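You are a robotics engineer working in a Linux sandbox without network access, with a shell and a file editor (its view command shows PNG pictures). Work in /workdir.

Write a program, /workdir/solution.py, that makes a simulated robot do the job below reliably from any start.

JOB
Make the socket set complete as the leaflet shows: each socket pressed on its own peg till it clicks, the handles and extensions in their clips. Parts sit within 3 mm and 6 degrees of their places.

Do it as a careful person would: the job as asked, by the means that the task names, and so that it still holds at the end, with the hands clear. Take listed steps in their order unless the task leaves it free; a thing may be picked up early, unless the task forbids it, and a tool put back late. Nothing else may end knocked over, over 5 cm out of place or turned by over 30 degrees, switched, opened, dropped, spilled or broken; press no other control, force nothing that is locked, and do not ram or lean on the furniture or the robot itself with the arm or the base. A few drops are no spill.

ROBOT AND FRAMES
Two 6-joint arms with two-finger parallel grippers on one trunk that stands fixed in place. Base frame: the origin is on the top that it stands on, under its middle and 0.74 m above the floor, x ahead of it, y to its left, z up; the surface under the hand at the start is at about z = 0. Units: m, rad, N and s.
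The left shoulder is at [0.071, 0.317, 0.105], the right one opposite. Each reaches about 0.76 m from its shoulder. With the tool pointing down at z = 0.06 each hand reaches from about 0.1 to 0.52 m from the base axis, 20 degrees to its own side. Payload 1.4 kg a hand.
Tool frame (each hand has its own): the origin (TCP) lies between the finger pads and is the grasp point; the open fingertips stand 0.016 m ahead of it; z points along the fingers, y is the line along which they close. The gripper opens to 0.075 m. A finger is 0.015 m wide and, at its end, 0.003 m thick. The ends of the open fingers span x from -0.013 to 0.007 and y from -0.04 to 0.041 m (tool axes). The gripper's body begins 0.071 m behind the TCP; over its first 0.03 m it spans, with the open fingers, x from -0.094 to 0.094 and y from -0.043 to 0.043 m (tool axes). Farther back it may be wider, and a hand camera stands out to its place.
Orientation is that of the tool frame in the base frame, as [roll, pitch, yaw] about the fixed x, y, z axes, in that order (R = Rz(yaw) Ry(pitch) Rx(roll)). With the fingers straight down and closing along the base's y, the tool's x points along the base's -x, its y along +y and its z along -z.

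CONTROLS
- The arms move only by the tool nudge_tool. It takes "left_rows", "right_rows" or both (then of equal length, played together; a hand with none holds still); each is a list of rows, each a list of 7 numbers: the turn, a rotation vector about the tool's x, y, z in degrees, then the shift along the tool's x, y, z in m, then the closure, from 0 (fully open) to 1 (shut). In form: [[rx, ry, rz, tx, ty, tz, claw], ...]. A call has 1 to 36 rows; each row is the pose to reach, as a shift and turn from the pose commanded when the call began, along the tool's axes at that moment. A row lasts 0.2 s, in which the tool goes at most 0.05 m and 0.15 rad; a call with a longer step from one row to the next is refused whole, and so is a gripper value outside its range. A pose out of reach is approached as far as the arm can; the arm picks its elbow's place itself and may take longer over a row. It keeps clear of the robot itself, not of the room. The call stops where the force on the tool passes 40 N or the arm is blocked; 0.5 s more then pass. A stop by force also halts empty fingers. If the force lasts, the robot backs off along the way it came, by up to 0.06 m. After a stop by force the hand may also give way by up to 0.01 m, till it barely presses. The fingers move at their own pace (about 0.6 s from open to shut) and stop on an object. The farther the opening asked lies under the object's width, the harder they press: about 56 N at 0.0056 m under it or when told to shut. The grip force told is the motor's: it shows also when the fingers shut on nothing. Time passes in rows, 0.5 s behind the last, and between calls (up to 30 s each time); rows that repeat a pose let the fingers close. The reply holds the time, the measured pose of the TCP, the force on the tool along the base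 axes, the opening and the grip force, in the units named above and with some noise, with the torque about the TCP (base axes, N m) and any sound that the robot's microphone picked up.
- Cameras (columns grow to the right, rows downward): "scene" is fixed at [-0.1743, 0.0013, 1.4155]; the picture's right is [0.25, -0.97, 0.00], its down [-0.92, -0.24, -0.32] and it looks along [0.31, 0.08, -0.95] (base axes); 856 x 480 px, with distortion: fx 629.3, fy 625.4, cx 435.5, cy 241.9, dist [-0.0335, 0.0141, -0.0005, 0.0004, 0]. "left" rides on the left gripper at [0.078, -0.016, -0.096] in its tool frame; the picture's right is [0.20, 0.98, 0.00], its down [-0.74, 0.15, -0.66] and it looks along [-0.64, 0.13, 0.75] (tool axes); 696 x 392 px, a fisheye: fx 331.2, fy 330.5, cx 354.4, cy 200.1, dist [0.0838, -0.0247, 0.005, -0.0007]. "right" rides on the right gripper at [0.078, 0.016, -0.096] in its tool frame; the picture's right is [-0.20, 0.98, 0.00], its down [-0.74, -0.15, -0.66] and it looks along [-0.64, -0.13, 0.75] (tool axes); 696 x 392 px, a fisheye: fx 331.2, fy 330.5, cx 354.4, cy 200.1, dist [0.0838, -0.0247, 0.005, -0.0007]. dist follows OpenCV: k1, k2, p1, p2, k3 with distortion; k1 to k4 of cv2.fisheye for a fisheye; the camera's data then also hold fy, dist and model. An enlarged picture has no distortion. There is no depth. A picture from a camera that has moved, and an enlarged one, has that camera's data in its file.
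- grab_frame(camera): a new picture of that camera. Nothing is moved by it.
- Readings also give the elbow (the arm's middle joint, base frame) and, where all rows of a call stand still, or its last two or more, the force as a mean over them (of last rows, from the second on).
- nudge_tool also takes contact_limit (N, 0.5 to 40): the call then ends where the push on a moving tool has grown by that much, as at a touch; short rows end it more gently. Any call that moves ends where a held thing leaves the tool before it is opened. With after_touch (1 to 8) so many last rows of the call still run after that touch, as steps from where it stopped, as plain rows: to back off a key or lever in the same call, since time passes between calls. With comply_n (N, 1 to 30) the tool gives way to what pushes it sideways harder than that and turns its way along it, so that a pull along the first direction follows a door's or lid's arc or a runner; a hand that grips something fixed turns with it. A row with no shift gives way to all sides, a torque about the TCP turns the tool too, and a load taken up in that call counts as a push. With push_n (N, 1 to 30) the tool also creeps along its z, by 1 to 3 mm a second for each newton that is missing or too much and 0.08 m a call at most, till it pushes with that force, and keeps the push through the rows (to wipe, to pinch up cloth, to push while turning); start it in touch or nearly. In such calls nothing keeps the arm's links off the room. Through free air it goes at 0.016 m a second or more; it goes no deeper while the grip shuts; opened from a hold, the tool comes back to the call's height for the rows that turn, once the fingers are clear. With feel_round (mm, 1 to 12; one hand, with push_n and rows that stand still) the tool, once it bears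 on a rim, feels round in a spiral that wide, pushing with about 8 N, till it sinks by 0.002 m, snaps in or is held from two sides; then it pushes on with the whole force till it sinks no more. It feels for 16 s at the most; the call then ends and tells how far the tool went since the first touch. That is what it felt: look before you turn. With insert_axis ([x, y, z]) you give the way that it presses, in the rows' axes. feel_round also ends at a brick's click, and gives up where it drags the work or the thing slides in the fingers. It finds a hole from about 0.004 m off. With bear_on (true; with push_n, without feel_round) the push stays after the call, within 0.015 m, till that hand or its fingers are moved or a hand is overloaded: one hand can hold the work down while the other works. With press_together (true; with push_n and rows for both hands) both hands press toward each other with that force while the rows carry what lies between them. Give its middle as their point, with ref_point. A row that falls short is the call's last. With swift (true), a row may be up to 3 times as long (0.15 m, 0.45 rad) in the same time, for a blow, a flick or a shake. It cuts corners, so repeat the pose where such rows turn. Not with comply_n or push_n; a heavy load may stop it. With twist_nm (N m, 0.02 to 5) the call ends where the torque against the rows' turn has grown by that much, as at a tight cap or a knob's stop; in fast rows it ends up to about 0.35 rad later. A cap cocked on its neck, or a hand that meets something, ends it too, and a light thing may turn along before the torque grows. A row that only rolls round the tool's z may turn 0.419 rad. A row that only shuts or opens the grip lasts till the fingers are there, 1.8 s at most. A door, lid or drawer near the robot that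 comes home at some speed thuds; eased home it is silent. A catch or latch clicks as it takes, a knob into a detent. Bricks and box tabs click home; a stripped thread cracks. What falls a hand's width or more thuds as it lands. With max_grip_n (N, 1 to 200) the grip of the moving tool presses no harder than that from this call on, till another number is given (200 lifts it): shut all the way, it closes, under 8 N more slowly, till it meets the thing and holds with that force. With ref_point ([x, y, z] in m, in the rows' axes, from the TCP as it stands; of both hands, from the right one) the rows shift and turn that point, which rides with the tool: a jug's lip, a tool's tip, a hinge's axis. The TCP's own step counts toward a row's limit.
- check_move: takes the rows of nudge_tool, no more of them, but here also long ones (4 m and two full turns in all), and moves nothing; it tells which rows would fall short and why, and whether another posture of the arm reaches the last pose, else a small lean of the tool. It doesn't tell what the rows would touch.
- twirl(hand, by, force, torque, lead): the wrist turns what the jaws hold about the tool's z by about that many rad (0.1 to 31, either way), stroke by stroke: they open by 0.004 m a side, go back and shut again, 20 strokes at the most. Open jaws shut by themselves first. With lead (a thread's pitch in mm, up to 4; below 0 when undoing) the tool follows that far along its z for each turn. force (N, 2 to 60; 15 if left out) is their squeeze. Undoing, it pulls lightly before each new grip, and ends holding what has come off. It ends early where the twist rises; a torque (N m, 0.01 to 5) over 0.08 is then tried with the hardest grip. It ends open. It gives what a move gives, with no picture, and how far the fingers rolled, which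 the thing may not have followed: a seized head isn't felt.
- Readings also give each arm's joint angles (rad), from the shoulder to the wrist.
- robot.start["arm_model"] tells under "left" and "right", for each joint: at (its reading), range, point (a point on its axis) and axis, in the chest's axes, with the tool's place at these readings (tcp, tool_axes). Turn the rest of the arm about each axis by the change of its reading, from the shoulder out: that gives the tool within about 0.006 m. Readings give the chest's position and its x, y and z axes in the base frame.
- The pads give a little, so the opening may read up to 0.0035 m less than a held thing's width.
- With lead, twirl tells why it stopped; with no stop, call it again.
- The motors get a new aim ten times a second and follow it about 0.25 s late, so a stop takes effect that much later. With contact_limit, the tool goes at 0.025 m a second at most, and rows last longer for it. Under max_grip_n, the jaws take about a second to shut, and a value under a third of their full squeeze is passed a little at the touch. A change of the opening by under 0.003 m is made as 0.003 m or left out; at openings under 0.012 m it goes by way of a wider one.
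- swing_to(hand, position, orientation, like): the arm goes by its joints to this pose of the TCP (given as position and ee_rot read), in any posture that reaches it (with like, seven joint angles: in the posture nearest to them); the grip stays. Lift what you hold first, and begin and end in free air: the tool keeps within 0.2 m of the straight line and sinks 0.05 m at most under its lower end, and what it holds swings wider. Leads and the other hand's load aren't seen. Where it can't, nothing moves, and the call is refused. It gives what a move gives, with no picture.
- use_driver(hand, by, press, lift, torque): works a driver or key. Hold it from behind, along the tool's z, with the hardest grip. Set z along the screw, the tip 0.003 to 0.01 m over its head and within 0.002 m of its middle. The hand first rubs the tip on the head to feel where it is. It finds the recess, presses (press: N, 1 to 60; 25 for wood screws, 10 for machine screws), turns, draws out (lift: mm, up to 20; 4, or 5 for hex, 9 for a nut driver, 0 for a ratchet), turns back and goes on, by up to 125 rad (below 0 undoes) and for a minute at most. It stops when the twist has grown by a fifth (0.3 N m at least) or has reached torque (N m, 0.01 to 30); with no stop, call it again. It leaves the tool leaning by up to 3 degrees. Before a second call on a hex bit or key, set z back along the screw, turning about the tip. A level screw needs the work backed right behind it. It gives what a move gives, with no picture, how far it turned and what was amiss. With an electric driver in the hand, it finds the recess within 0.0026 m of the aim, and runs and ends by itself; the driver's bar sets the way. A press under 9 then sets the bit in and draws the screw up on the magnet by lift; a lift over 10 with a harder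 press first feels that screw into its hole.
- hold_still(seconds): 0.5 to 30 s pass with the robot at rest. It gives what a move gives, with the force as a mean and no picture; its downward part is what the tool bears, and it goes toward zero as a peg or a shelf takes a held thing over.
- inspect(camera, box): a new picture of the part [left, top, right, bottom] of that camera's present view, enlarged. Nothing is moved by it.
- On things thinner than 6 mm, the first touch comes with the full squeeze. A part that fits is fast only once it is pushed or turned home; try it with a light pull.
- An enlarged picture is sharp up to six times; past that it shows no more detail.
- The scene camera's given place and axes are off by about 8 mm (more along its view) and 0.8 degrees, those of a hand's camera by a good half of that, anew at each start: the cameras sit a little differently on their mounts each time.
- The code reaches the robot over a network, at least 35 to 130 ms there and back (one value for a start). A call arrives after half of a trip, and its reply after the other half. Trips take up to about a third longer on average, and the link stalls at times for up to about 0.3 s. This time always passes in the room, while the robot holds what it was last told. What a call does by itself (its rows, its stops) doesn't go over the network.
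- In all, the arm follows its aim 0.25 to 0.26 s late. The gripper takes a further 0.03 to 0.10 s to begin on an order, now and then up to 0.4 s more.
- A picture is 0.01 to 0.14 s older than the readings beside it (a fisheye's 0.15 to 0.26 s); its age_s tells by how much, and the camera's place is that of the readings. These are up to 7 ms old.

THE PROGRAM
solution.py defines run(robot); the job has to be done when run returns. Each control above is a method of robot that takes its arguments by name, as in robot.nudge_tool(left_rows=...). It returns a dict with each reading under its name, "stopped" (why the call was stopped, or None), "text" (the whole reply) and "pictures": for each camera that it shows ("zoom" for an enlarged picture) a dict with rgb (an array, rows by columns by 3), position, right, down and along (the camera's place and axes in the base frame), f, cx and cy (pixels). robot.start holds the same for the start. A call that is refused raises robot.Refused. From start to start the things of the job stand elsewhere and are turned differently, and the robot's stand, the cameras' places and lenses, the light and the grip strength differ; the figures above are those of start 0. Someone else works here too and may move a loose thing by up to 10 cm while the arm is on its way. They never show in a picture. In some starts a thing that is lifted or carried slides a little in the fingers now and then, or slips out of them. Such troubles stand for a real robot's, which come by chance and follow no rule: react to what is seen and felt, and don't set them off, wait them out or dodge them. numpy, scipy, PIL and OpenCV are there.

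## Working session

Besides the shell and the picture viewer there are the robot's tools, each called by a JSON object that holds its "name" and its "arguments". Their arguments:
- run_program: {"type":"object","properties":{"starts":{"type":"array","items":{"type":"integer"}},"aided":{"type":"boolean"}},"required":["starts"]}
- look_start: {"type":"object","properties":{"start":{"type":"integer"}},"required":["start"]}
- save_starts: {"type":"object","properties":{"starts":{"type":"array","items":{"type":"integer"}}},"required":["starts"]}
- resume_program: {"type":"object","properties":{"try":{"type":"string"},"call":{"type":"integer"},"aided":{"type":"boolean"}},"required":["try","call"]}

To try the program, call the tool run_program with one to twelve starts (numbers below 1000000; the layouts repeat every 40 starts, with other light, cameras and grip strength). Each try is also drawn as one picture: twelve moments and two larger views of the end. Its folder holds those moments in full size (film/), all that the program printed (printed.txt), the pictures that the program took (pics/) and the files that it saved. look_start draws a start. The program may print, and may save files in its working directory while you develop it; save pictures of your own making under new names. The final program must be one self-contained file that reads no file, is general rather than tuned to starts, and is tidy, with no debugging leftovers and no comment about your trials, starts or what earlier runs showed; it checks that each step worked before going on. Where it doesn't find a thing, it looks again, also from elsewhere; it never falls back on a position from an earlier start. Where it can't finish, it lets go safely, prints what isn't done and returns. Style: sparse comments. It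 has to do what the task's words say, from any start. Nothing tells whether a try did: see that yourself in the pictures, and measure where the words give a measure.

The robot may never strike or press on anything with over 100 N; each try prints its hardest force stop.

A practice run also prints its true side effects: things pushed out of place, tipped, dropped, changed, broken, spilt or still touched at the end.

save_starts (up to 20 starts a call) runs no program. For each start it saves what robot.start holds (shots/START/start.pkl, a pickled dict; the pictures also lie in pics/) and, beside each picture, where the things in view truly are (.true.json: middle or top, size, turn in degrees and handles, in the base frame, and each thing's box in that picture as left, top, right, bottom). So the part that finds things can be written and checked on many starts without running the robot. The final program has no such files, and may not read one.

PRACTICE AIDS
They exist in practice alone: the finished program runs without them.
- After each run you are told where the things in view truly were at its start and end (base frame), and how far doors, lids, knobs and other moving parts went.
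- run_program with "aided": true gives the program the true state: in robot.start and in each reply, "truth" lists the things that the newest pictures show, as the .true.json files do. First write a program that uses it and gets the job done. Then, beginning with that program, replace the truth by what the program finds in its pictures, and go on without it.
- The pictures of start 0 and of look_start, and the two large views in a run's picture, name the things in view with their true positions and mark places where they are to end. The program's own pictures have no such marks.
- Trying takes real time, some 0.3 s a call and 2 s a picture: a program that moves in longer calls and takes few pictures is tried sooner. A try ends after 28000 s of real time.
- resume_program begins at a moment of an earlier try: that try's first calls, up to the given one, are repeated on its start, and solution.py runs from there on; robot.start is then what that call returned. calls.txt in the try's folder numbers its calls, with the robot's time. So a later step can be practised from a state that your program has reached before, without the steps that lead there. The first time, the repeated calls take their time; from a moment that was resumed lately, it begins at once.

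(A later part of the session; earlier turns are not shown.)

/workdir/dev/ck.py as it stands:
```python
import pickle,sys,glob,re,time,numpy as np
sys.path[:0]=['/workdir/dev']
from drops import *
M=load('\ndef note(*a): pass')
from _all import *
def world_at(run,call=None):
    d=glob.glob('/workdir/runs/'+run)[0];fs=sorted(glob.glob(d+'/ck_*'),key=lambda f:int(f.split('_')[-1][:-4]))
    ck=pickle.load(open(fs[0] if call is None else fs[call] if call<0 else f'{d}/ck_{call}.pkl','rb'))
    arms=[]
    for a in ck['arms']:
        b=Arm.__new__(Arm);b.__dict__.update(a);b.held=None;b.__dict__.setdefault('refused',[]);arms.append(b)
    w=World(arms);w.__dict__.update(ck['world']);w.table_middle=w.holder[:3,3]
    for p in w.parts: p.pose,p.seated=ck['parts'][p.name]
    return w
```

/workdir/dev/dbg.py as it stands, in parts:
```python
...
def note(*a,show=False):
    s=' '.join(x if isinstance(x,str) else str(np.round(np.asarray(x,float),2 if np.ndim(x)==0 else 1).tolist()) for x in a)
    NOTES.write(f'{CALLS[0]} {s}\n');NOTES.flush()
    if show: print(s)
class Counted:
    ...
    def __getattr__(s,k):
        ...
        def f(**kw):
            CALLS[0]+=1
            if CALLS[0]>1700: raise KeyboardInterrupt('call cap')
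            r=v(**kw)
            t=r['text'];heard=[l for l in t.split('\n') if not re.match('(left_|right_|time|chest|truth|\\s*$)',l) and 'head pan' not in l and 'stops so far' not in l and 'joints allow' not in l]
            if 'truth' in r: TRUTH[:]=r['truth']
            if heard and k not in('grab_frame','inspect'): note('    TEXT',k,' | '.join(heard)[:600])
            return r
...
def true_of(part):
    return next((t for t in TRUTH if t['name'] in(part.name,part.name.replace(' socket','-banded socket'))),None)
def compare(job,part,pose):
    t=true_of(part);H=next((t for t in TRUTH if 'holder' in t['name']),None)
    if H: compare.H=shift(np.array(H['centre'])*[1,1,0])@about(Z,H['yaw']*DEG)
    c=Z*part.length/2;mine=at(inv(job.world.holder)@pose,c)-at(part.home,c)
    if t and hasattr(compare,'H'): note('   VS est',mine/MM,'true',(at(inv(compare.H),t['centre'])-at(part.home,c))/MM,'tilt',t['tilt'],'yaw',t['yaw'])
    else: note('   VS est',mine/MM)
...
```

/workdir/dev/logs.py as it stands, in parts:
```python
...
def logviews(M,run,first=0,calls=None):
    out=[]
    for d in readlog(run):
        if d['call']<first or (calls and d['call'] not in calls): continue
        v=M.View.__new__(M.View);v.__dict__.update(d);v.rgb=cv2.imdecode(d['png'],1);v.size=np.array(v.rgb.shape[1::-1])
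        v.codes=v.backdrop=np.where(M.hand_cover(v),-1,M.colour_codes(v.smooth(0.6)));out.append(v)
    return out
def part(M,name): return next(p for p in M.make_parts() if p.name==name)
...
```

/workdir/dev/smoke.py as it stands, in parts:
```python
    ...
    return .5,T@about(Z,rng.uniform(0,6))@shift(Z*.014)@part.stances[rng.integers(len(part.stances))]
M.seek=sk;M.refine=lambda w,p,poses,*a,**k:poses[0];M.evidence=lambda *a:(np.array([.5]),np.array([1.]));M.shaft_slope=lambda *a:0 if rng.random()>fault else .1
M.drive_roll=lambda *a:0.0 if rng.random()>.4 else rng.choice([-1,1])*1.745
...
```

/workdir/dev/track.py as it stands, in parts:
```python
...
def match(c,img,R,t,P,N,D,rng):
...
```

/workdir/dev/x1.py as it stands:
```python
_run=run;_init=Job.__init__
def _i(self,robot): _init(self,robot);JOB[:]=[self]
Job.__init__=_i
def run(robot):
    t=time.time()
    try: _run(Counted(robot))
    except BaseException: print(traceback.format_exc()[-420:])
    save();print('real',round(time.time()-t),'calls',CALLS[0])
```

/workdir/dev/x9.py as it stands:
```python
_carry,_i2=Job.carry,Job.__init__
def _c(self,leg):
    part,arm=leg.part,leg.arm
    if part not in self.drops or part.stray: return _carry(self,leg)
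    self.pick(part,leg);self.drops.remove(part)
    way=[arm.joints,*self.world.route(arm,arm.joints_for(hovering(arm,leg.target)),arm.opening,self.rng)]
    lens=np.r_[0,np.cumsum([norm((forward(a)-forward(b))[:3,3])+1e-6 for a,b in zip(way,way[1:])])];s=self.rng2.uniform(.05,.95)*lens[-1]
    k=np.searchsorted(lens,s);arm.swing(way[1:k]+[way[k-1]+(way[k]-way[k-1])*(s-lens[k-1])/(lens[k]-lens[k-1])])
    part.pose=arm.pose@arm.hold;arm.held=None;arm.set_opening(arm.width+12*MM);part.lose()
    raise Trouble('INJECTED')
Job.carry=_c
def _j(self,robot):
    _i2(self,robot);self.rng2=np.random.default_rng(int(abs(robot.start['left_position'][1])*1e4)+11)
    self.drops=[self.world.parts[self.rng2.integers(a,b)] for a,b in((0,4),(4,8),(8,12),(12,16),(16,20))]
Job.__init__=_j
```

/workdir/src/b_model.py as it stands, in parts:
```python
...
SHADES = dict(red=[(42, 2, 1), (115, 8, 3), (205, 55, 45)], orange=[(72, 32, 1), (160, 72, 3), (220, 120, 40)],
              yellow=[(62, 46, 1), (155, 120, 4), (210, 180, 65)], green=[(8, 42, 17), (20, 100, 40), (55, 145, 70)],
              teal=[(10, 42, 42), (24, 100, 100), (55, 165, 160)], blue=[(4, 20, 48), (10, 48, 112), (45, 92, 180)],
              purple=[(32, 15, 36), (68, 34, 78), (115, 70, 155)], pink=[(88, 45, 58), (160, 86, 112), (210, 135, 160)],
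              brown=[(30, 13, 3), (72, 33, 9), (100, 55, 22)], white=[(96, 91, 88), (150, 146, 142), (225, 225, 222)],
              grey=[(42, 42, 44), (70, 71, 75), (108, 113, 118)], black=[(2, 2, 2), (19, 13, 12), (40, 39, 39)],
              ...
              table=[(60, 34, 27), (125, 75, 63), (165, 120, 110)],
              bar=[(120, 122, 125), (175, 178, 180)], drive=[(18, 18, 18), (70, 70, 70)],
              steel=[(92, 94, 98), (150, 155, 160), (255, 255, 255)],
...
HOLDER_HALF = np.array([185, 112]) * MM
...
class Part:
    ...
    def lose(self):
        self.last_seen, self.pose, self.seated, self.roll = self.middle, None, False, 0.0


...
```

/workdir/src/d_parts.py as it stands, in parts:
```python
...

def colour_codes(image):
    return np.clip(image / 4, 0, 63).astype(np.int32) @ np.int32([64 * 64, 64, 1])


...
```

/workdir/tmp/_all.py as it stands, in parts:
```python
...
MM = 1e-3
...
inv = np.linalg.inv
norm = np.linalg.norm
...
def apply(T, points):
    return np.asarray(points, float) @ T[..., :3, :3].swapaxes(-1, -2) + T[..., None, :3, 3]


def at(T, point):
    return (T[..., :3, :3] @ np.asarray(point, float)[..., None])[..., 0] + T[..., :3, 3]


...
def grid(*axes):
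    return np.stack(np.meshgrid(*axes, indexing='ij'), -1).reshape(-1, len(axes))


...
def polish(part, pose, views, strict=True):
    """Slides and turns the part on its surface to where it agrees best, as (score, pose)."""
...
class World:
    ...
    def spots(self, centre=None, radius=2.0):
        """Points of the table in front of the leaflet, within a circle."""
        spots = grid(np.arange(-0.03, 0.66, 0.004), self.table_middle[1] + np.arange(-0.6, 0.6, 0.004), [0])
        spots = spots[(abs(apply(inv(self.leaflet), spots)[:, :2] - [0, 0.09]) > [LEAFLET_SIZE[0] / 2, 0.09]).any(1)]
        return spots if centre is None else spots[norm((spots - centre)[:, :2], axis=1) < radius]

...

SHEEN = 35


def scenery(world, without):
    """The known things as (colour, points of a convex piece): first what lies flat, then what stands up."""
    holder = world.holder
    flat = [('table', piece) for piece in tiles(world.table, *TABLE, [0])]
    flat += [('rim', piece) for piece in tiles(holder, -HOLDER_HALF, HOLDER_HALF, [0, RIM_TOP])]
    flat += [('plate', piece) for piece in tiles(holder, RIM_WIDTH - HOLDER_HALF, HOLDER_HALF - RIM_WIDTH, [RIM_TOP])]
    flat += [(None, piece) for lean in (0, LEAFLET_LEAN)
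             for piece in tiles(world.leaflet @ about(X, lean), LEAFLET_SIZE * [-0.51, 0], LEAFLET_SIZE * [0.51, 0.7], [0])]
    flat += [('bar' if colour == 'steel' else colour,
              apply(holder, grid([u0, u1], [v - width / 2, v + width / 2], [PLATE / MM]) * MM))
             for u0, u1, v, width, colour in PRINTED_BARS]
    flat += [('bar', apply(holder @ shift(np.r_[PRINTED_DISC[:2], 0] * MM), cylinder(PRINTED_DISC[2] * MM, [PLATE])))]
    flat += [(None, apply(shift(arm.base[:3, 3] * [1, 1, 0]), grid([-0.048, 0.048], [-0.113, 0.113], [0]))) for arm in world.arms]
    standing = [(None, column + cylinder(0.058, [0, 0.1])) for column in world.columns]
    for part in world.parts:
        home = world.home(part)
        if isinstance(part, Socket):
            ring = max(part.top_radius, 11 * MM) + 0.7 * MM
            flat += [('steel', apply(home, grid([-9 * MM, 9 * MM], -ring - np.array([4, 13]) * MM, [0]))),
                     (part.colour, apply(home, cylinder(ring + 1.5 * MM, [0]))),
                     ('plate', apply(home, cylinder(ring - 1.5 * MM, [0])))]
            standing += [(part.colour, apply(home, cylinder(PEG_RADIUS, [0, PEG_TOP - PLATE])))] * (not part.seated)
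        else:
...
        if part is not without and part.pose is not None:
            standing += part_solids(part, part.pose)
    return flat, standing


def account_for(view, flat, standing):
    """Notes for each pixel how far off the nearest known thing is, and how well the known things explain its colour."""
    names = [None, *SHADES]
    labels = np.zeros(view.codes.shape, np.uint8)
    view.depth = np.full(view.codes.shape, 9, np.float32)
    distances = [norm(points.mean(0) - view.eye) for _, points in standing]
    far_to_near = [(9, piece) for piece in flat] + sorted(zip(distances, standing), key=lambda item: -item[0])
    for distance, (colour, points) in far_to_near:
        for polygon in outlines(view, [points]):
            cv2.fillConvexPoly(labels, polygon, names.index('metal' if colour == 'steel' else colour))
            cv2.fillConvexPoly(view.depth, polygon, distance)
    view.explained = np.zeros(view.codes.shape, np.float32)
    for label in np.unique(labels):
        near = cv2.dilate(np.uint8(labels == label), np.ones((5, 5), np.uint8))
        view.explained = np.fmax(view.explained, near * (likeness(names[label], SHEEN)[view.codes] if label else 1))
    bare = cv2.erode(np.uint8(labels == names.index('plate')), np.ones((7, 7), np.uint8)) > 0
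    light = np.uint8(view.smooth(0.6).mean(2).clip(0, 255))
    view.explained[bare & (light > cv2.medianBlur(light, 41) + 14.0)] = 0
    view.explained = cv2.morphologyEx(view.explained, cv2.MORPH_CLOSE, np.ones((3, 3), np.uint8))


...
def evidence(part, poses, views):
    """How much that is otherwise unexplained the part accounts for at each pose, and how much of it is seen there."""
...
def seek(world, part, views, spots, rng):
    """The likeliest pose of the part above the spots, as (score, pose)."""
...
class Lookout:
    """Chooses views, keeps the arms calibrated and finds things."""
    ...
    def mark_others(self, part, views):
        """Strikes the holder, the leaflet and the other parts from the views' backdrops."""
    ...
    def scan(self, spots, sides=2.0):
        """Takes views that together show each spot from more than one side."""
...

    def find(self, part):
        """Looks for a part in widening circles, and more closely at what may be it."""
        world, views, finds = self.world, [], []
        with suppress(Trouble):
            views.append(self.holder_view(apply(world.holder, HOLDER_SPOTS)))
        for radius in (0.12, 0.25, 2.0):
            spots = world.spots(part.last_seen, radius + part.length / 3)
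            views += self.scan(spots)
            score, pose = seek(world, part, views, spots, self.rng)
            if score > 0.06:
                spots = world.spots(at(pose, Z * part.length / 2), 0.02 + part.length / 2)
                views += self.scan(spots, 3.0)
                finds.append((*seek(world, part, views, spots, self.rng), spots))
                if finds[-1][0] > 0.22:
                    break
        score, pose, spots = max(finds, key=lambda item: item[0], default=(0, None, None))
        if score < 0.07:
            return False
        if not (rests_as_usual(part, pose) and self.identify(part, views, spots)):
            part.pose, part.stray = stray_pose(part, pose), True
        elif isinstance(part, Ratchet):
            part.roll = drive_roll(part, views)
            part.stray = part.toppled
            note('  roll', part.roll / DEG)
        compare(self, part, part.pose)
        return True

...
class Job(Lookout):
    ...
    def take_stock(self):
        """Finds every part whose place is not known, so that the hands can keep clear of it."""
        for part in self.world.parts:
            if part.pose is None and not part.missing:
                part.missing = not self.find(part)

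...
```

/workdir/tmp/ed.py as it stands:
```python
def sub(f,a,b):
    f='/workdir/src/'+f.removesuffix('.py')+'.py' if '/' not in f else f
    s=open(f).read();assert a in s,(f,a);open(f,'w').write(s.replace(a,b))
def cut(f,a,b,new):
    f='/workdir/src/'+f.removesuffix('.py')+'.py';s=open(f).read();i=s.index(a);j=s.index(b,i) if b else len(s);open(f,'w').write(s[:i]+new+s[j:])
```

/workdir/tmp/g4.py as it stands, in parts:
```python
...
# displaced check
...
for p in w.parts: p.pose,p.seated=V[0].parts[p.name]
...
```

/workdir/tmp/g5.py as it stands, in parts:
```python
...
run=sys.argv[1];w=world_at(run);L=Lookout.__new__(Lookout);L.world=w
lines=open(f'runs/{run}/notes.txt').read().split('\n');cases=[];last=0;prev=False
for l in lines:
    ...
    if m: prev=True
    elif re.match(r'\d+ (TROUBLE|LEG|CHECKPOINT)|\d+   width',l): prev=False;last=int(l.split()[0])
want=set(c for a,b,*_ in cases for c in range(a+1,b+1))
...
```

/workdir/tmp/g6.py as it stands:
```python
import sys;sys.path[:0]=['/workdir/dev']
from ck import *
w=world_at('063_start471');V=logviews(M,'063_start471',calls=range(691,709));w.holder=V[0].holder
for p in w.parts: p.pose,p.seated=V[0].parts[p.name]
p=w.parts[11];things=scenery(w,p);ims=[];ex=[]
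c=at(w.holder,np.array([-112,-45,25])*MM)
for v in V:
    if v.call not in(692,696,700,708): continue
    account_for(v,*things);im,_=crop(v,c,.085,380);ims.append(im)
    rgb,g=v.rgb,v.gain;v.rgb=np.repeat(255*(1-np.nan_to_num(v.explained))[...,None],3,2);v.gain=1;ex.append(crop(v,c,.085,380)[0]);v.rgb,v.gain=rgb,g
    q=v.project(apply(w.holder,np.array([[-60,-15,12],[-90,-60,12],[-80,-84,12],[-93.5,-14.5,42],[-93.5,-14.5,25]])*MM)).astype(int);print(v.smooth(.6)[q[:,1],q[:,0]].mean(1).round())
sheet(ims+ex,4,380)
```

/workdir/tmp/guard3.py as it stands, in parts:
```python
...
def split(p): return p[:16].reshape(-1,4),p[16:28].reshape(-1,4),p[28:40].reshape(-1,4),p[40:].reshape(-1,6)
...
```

View /workdir/tmp/a.png

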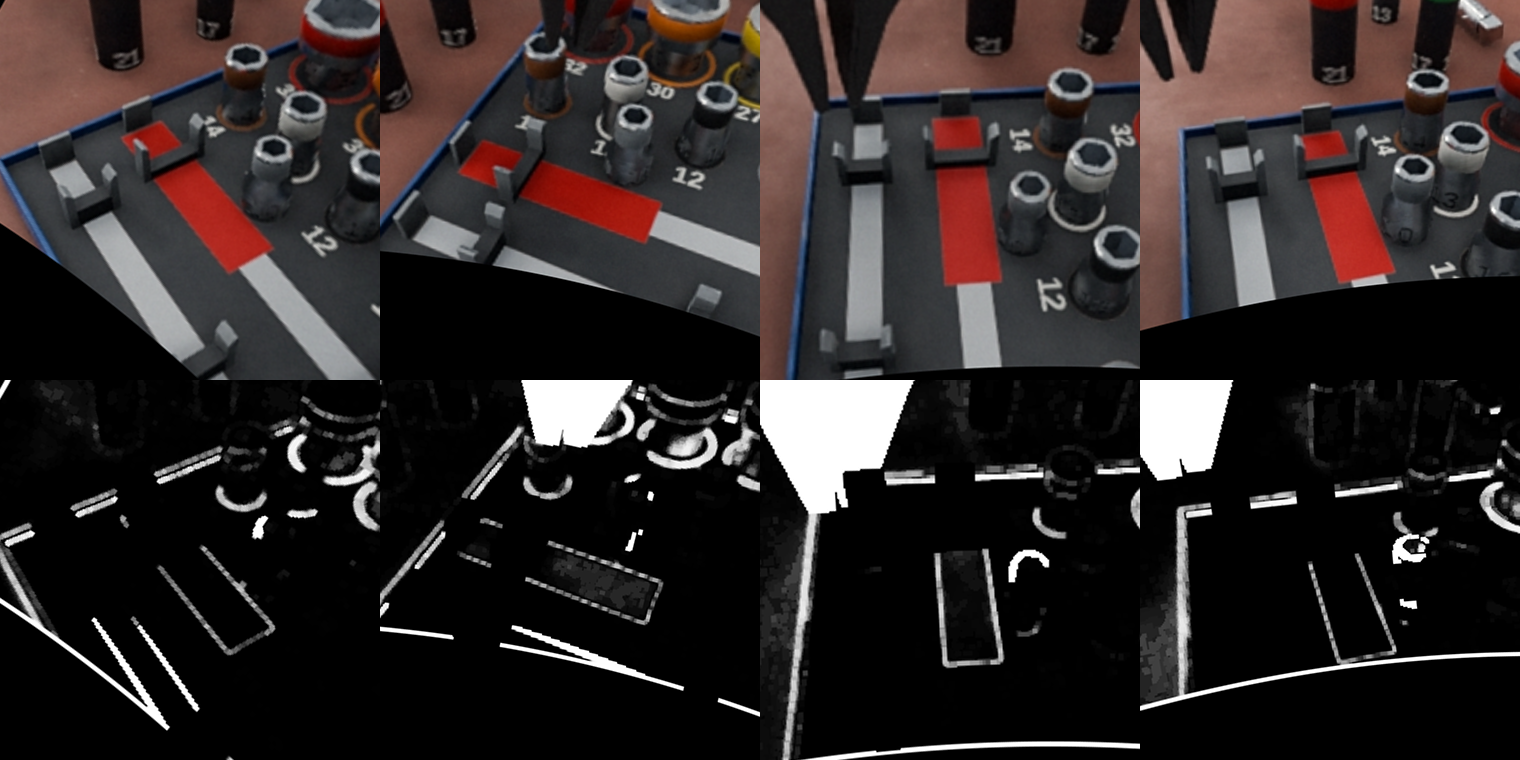

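```bash
cd /workdir && cat > tmp/g7.py <<'E'
"""old against new search on logged cases on the holder"""
import sys;sys.path[:0]=['/workdir/dev']
from ck import *
old=dict(M.__dict__);old['SHADES']=dict(SHADES,clip=[(35,36,38),(80,83,87)])
src=open('src/d_parts.py').read();exec(src[src.index('@cache'):src.index('def colour_codes')],old);exec(open('tmp/f_zstray_old.py').read(),old)
t0=time.time()
for run in sys.argv[1:]:
    w=world_at(run);cases=[];last=0;cur=None
    for l in open(f'runs/{run}/notes.txt'):
        m=re.match(r'(\d+)\s+seek (.*?) \[(.*?)\] \[(.*?)\]',l)
        if m:
            if cur is None: cur=[last,int(m[1]),m[2],0,None];cases.append(cur)
            if cur[3]<2: cur[1]=int(m[1]);cur[3]+=1;cur[4]=np.array(eval(m[4]))*MM
        elif re.match(r'\d+ (TROUBLE|LEG|CHECKPOINT)|\d+   width',l): cur=None;last=int(l.split()[0])
    cases=[c for c in cases if (abs(at(inv(w.holder),c[4]))[:2]<HOLDER_HALF+.01).all()][:5]
    if not cases: continue
    ALL=logviews(M,run,calls=set(c for a,b,*_ in cases for c in range(a+1,b+1)))
    for a,b,name,_,where in cases:
        V=[v for v in ALL if a<v.call<=b and not v.zoom and v.parts[name][0] is None]
        if not V: continue
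        w.holder=V[-1].holder
        for p in w.parts: p.pose,p.seated=V[-1].parts[p.name]
        p=next(p for p in w.parts if p.name==name);spots=w.spots(where,.12);out=[]
        tr=next((t for v in V[::-1] for t in v.truth if t['name'] in(name,name.replace(' socket','-banded socket'))),None)
        for f in(old['seek'],seek): out.append(f(w,p,V,spots,np.random.default_rng(0)))
        (s0,T0),(s1,T1)=out;c=Z*p.length/2
        print(run[:3],run[9:],b,name[:12],f'{s0:.2f}>{s1:.2f} d {norm(at(T0,c)-at(T1,c))/MM:.0f} a {np.degrees(np.arccos(np.clip(T0[:3,2]@T1[:3,2],-1,1))):.0f}',
              f'tilt {np.degrees(np.arccos(T0[2,2])):.0f}>{np.degrees(np.arccos(T1[2,2])):.0f}',tr and tr['tilt'],flush=True)
    if time.time()-t0>470: break
E
R=$(for d in $(ls -rd runs/0[456]*); do [ -f $d/log.pkl ] && ls $d/ck_* >/dev/null 2>&1 && grep -q " seek " $d/notes.txt && basename $d; done | grep -v "^06[12]"); echo $R | wc -w
A=$(echo "$R" | awk 'NR%2'); B=$(echo "$R" | awk 'NR%2==0')
(OMP_NUM_THREADS=1 timeout 560 python tmp/g7.py $A > tmp/g7a.txt 2>&1 &) ; OMP_NUM_THREADS=1 timeout 560 python tmp/g7.py $B > tmp/g7b.txt 2>&1; sleep 5; cat tmp/g7a.txt tmp/g7b.txt | wc -l; cat tmp/g7a.txt tmp/g7b.txt | cut -c1-90 | head -90
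```

```text
74
74
063 471 708 grey socket 0.19>0.10 d 73 a 35 tilt 118>108 None
063 471 879 grey socket 0.12>0.11 d 74 a 97 tilt 109>12 0
063 471 1043 grey socket 0.10>0.12 d 77 a 108 tilt 108>17 0
063 471 1214 grey socket 0.10>0.12 d 80 a 95 tilt 115>20 0
063 471 1379 grey socket 0.08>0.04 d 98 a 14 tilt 107>102 0
063 460 763 deep red soc 0.25>0.28 d 1 a 1 tilt 90>90 None
063 447 154 red socket 0.34>0.33 d 3 a 2 tilt 5>3 0
063 447 520 white socket 0.56>0.56 d 1 a 1 tilt 92>90 94
063 447 676 deep yellow  0.30>0.19 d 3 a 3 tilt 84>85 None
063 447 969 spinner hand 0.45>0.23 d 6 a 4 tilt 90>86 135
060 432 163 orange socke 0.49>0.48 d 1 a 3 tilt 9>7 0
060 419 237 green socket 0.49>0.50 d 1 a 0 tilt 74>74 73
060 419 801 brown socket 0.37>0.41 d 1 a 2 tilt 85>87 82
060 419 1040 deep red soc 0.21>0.24 d 1 a 0 tilt 55>54 None
060 408 693 deep yellow  0.11>0.14 d 1 a 1 tilt 90>89 None
060 408 1111 deep yellow  0.15>0.18 d 1 a 2 tilt 90>90 None
060 408 1284 deep yellow  0.15>0.18 d 4 a 4 tilt 90>94 None
060 408 1461 deep yellow  0.18>0.21 d 1 a 3 tilt 89>88 None
056 147 478 white socket 0.46>0.52 d 2 a 10 tilt 5>6 0
056 147 612 deep yellow  0.44>0.44 d 2 a 1 tilt 2>2 None
056 147 745 short extens 0.38>0.19 d 1 a 4 tilt 90>86 15
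056 131 166 orange socke 0.48>0.51 d 0 a 1 tilt 9>8 0
056 131 433 black socket 0.36>0.40 d 2 a 3 tilt 9>7 0
056 131 596 deep blue so 0.34>0.19 d 2 a 3 tilt 85>88 None
056 131 625 deep blue so 0.35>0.18 d 1 a 1 tilt 83>82 None
056 131 794 ratchet hand 0.43>0.33 d 6 a 2 tilt 92>94 8
056 103 258 blue socket 0.47>0.48 d 0 a 0 tilt 91>91 90
056 103 373 brown socket 0.28>0.31 d 0 a 3 tilt 10>7 0
056 103 563 deep blue so 0.30>0.30 d 1 a 2 tilt 91>92 None
056 103 688 short extens 0.42>0.32 d 6 a 2 tilt 80>80 35
055 124 215 teal socket 0.37>0.42 d 1 a 7 tilt 8>11 0
055 124 388 black socket 0.36>0.39 d 1 a 7 tilt 93>100 96
055 124 584 deep blue so 0.20>0.26 d 3 a 4 tilt 92>90 None
055 119 203 yellow socke 0.47>0.48 d 1 a 2 tilt 68>68 65
055 119 376 white socket 0.47>0.36 d 1 a 6 tilt 93>92 94
055 119 607 deep yellow  0.26>0.19 d 1 a 1 tilt 88>89 None
055 119 839 spinner hand 0.41>0.20 d 2 a 0 tilt 90>90 15
063 466 706 grey socket 0.51>0.51 d 1 a 2 tilt 110>108 None
063 466 1402 deep green s 0.28>0.31 d 1 a 1 tilt 73>74 None
063 466 1437 deep green s 0.28>0.32 d 1 a 2 tilt 82>81 None
063 455 148 red socket 0.39>0.41 d 5 a 4 tilt 91>92 90
063 455 323 purple socke 0.48>0.49 d 1 a 2 tilt 92>90 90
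063 455 436 white socket 0.49>0.47 d 1 a 3 tilt 96>93 94
063 455 599 deep red soc 0.28>0.31 d 3 a 0 tilt 90>90 None
063 442 338 blue socket 0.37>0.41 d 1 a 3 tilt 2>2 0
060 425 188 yellow socke 0.48>0.48 d 1 a 2 tilt 97>99 98
060 425 304 blue socket 0.43>0.44 d 1 a 2 tilt 1>1 0
060 425 444 white socket 0.60>0.61 d 0 a 3 tilt 37>40 43
060 425 566 deep red soc 0.29>0.29 d 3 a 2 tilt 80>82 None
060 413 145 red socket 0.39>0.41 d 1 a 3 tilt 4>2 0
060 413 1161 long extensi 0.42>0.44 d 6 a 2 tilt 93>94 16
060 401 219 yellow socke 0.28>0.30 d 1 a 3 tilt 84>83 90
060 401 867 deep red soc 0.20>0.22 d 3 a 6 tilt 68>63 None
056 158 595 white socket 0.32>0.36 d 3 a 10 tilt 103>101 94
056 158 816 deep yellow  0.24>0.24 d 1 a 1 tilt 90>91 None
056 158 1054 spinner hand 0.67>0.44 d 1 a 1 tilt 89>90 45
056 136 429 white socket 0.37>0.41 d 7 a 16 tilt 98>92 94
056 136 608 deep yellow  0.38>0.39 d 0 a 1 tilt 90>91 None
056 126 273 teal socket 0.33>0.35 d 0 a 2 tilt 9>8 0
056 126 490 white socket 0.52>0.50 d 2 a 4 tilt 89>91 94
056 126 674 deep yellow  0.27>0.29 d 1 a 2 tilt 50>51 None
056 126 828 short extens 0.24>0.19 d 23 a 9 tilt 88>79 18
056 126 870 short extens 0.38>0.29 d 5 a 9 tilt 98>104 18
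055 149 177 yellow socke 0.48>0.48 d 1 a 1 tilt 14>15 0
055 149 374 black socket 0.25>0.32 d 9 a 160 tilt 95>103 96
055 149 566 deep green s 0.31>0.26 d 2 a 6 tilt 95>102 None
055 149 799 long extensi 0.36>0.18 d 2 a 0 tilt 90>90 15
055 122 226 teal socket 0.43>0.44 d 1 a 2 tilt 91>89 90
055 122 418 black socket 0.36>0.40 d 1 a 3 tilt 5>7 0
055 122 514 deep red soc 0.27>0.25 d 0 a 1 tilt 90>91 None
055 122 764 spinner hand 0.62>0.51 d 2 a 1 tilt 85>84 16
055 117 227 teal socket 0.42>0.44 d 0 a 1 tilt 95>95 90
055 117 520 black socket 0.33>0.38 d 2 a 13 tilt 104>92 96
055 117 765 deep blue so 0.30>0.29 d 0 a 0 tilt 91>91 None
```

```bash
cd /workdir && cat > tmp/e12.py <<'E'
import sys;sys.path.insert(0,'tmp')
from ed import *
sub('f_zstray',"""            standing += [(None, apply(holder, middle + half * grid(*[[-1, 1]] * 3))) for middle, half in part.mounts]
""","""            standing += [('clip', apply(holder, middle + half * grid([-1, 1], *piece)))
                         for k, (middle, half) in enumerate(part.mounts) for piece in (CLIP if k < len(part.clips) else END_STOP)]
""")
sub('f_zstray',"SHEEN = 35\n","""SHEEN = 35
# The solid pieces of a mount, as ranges of width and height within its box.
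CLIP, END_STOP = [([-1, -0.7], [-1, 1]), ([0.7, 1], [-1, 1]), ([-1, 1], [-1, 0])], [([-1, 1], [-1, 1])]
""")
sub('b_model',"178, 180)], drive","178, 180)], clip=[(20, 20, 21), (80, 83, 87)], drive")
E
python tmp/e12.py; python tmp/g4.py | head -8; python tmp/g6.py >/dev/null
cat > tmp/g8.sh <<'E'
A="063_start471 063_start447 056_start147 056_start131 056_start103"; B="055_start119 056_start126 055_start149 056_start158 055_start122 060_start408"
(OMP_NUM_THREADS=1 timeout 560 python tmp/g7.py $A > tmp/g7a.txt 2>&1 ) & OMP_NUM_THREADS=1 timeout 560 python tmp/g7.py $B > tmp/g7b.txt 2>&1; wait; cat tmp/g7a.txt tmp/g7b.txt | grep -E "grey|deep|ext|hand|black" | cut -c1-90
E
bash tmp/g8.sh
```

```text
evidence 0.09796461841015386 [-95.  -14.5  12. ] 0.00040782760580813644 0.0037450091805253825
agreement 0.5608603106785116 [-95. -16.  12.]
agreement, no backdrop 0.12741879682673338 [-96.5 -17.5  12. ]
  ev 0.098 403.0 [-94. -16.  12.]
  ev 0.02 86.0 [-118.   -7.   12.]
  ev 0.017 68.0 [-136.  -79.   12.]
  ev 0.011 42.0 [-106.  -97.   12.]
seek 0.10129993956741368 [496.24475459] [-81.69153321 -30.81380497  49.43588884]
063 471 708 grey socket 0.19>0.10 d 73 a 37 tilt 118>104 None
063 471 879 grey socket 0.12>0.12 d 74 a 99 tilt 109>10 0
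063 471 1043 grey socket 0.10>0.12 d 77 a 108 tilt 108>17 0
063 471 1214 grey socket 0.10>0.12 d 80 a 96 tilt 115>19 0
063 471 1379 grey socket 0.08>0.04 d 95 a 34 tilt 107>102 0
063 447 676 deep yellow  0.30>0.28 d 3 a 2 tilt 84>85 None
063 447 969 spinner hand 0.45>0.42 d 5 a 4 tilt 90>86 135
056 147 612 deep yellow  0.44>0.45 d 2 a 2 tilt 2>1 None
056 147 745 short extens 0.38>0.37 d 2 a 0 tilt 90>90 15
056 131 433 black socket 0.36>0.41 d 1 a 3 tilt 9>7 0
056 131 596 deep blue so 0.34>0.32 d 0 a 0 tilt 85>86 None
056 131 625 deep blue so 0.35>0.32 d 1 a 1 tilt 83>83 None
056 131 794 ratchet hand 0.43>0.41 d 6 a 1 tilt 92>93 8
056 103 563 deep blue so 0.30>0.33 d 1 a 2 tilt 91>93 None
056 103 688 short extens 0.42>0.40 d 7 a 6 tilt 80>85 35
055 119 607 deep yellow  0.26>0.27 d 0 a 1 tilt 88>88 None
055 119 839 spinner hand 0.41>0.39 d 0 a 0 tilt 90>90 15
056 126 674 deep yellow  0.27>0.29 d 1 a 2 tilt 50>51 None
056 126 828 short extens 0.24>0.31 d 14 a 171 tilt 88>101 18
056 126 870 short extens 0.38>0.38 d 2 a 2 tilt 98>99 18
055 149 374 black socket 0.25>0.32 d 10 a 160 tilt 95>102 96
055 149 566 deep green s 0.31>0.29 d 3 a 9 tilt 95>104 None
055 149 799 long extensi 0.36>0.35 d 4 a 0 tilt 90>90 15
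056 158 816 deep yellow  0.24>0.24 d 0 a 0 tilt 90>89 None
056 158 1054 spinner hand 0.67>0.67 d 1 a 1 tilt 89>90 45
055 122 418 black socket 0.36>0.39 d 1 a 3 tilt 5>7 0
055 122 514 deep red soc 0.27>0.25 d 1 a 1 tilt 90>90 None
055 122 764 spinner hand 0.62>0.61 d 2 a 1 tilt 85>85 16
060 408 693 deep yellow  0.11>0.14 d 1 a 1 tilt 90>89 None
060 408 1111 deep yellow  0.15>0.19 d 1 a 1 tilt 90>91 None
060 408 1284 deep yellow  0.15>0.18 d 5 a 5 tilt 90>90 None
060 408 1461 deep yellow  0.18>0.17 d 11 a 1 tilt 89>88 None
```

View /workdir/tmp/a.png

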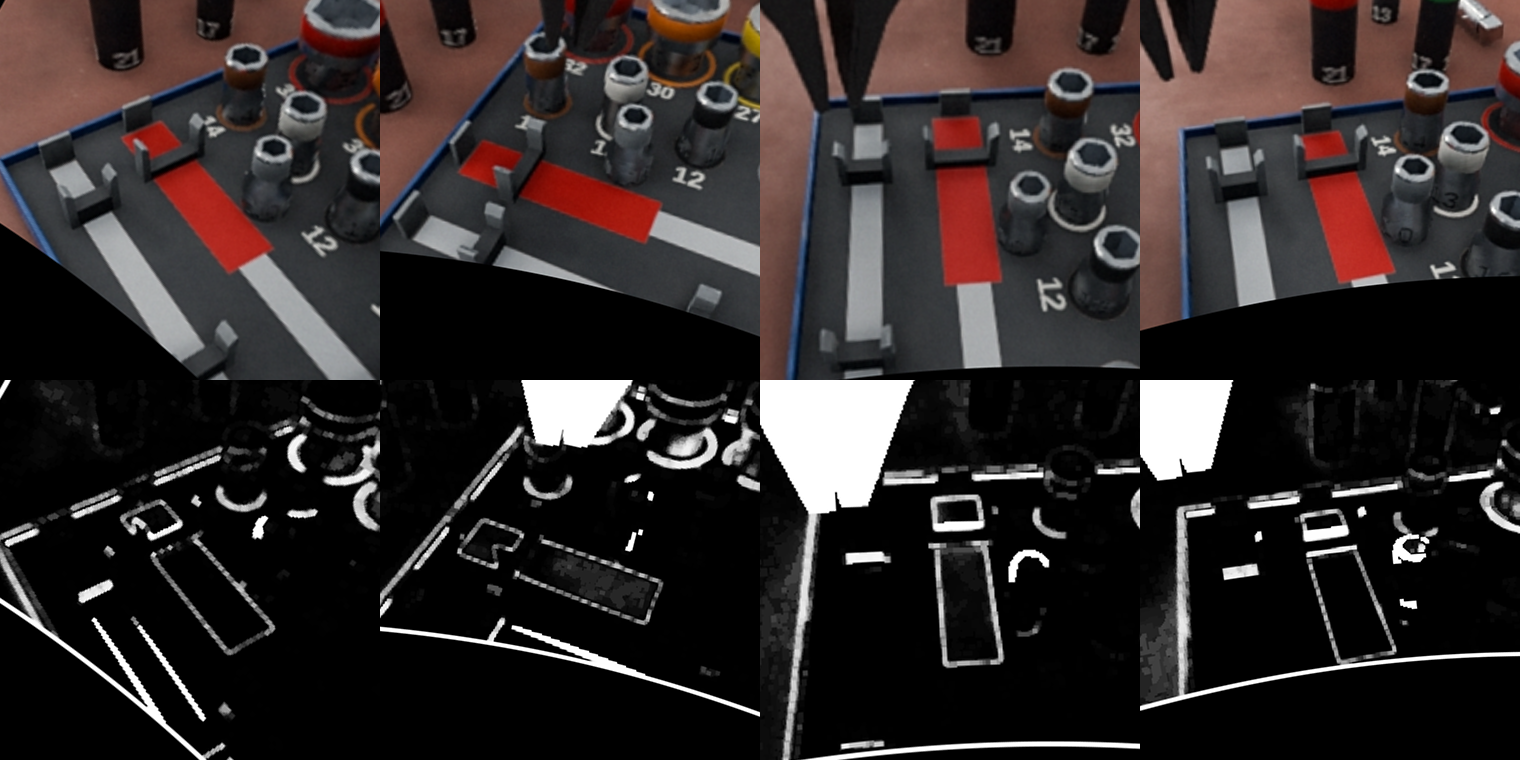

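```bash
cd /workdir && cat > tmp/e13.py <<'E'
import sys;sys.path.insert(0,'tmp')
from ed import *
sub('h_look','''    def find(self, part):
''','''    def check_others(self, part, views):
        """Forgets the loose parts that have left their places, and finds the larger ones, which could pass for this part."""
        things = scenery(self.world, part)
        for view in views:
            account_for(view, *things)
        for other in self.world.parts:
            if other.pose is None or other.seated or other.stray:
                continue
            if evidence(other, other.pose[None], views)[1][0] > 2 * other.length * other.radius:
                self.mark_others(other, views)
                if polish(other, other.pose, views, strict=False)[0] < 0.2:
                    note('DISPLACED', other.name)
                    compare(self, other, other.pose)
                    other.lose()
                    other.missing = other.weight > part.weight and not self.find(other)

    def find(self, part):
''')
sub('h_look',"""            views += self.scan(spots)
            score, pose = seek(""","""            views += self.scan(spots)
            self.check_others(part, views)
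            score, pose = seek(""")
sub('i_job',"""        for part in self.world.parts:
            if part.pose is None and not part.missing:""","""        for part in 2 * self.world.parts:
            if part.pose is None and not part.missing:""")
sub('f_zstray',"""    bare = cv2.erode(""","""    # A grey socket differs from the plate only by being a little lighter.
    bare = cv2.erode(""")
E
python tmp/e13.py; cat > tmp/g9.py <<'E'
import sys;sys.path[:0]=['/workdir/dev']
from ck import *
w=world_at('063_start466');V=logviews(M,'063_start466',calls=range(350,366));w.holder=V[0].holder
for p in w.parts: p.pose,p.seated=V[0].parts[p.name]
M.compare=lambda *a:0;M.note=lambda *a:print(*a)
L=Lookout.__new__(Lookout);L.world=w;L.rng=np.random.default_rng(0);p=w.parts[6];p.last_seen=np.array([.25,0.0,.05])
L.holder_view=lambda *a:V[0];todo=[V[1:],V[1:]]
L.scan=lambda *a:todo.pop() if todo else []
t=time.time();print(L.find(p),p.pose is not None and p.middle,time.time()-t)
E
python tmp/g9.py | cut -c1-170 | grep -v "^ *[-0-9]"; sed -i "s/^M.seek=sk;/M.account_for=lambda *a:None;M.seek=sk;/" dev/smoke.py; (timeout 400 python dev/smoke.py 5 0.06 red,grey,spinner) 2>&1 | tail -2 | cut -c1-400; sed -i 's/CALLS\[0\]>1700/CALLS[0]>1600/' dev/dbg.py; ./bk.sh displaced; ./mk.sh dev/dbg.py dev/x1.py dev/x9.py
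```

```text
DISPLACED deep red socket
  seek deep red socket [64.26595807 64.26595807 35.6901582  18.90772843 19.34984456 10.43134291
  seek deep red socket [63.29118024 63.29118024 35.8221892  23.15228885 18.91279614  7.68815647
  seek purple socket [40.63581529 40.63581529 15.40721845 20.4371446  19.12850678 28.0371231
  seek purple socket [40.797999   40.797999   15.10598948 24.00558389 32.53195153 22.35432381
True [0.14686935 0.07343016 0.012425  ] 21.776726245880127
The set is complete.
left [] calls 390 57 s Counter({'TROUBLE the left arm stopped: force': 3}) ['_all.py", line 882, in follow\n    self.send(aims + aims[-1:], opening)\n    ~~~~~~~~~^^^^^^^^^^^^^^^^^^^^^^^^^^^\n  File "/workdir/tmp/_all.py", line 857, in send\n    raise Trouble(f\'the {self.hand} arm stopped: {self.reply["stopped"] or "short of its aim"}\')\n_all.Trouble: the left arm stopped: force\n']
unused: []
```

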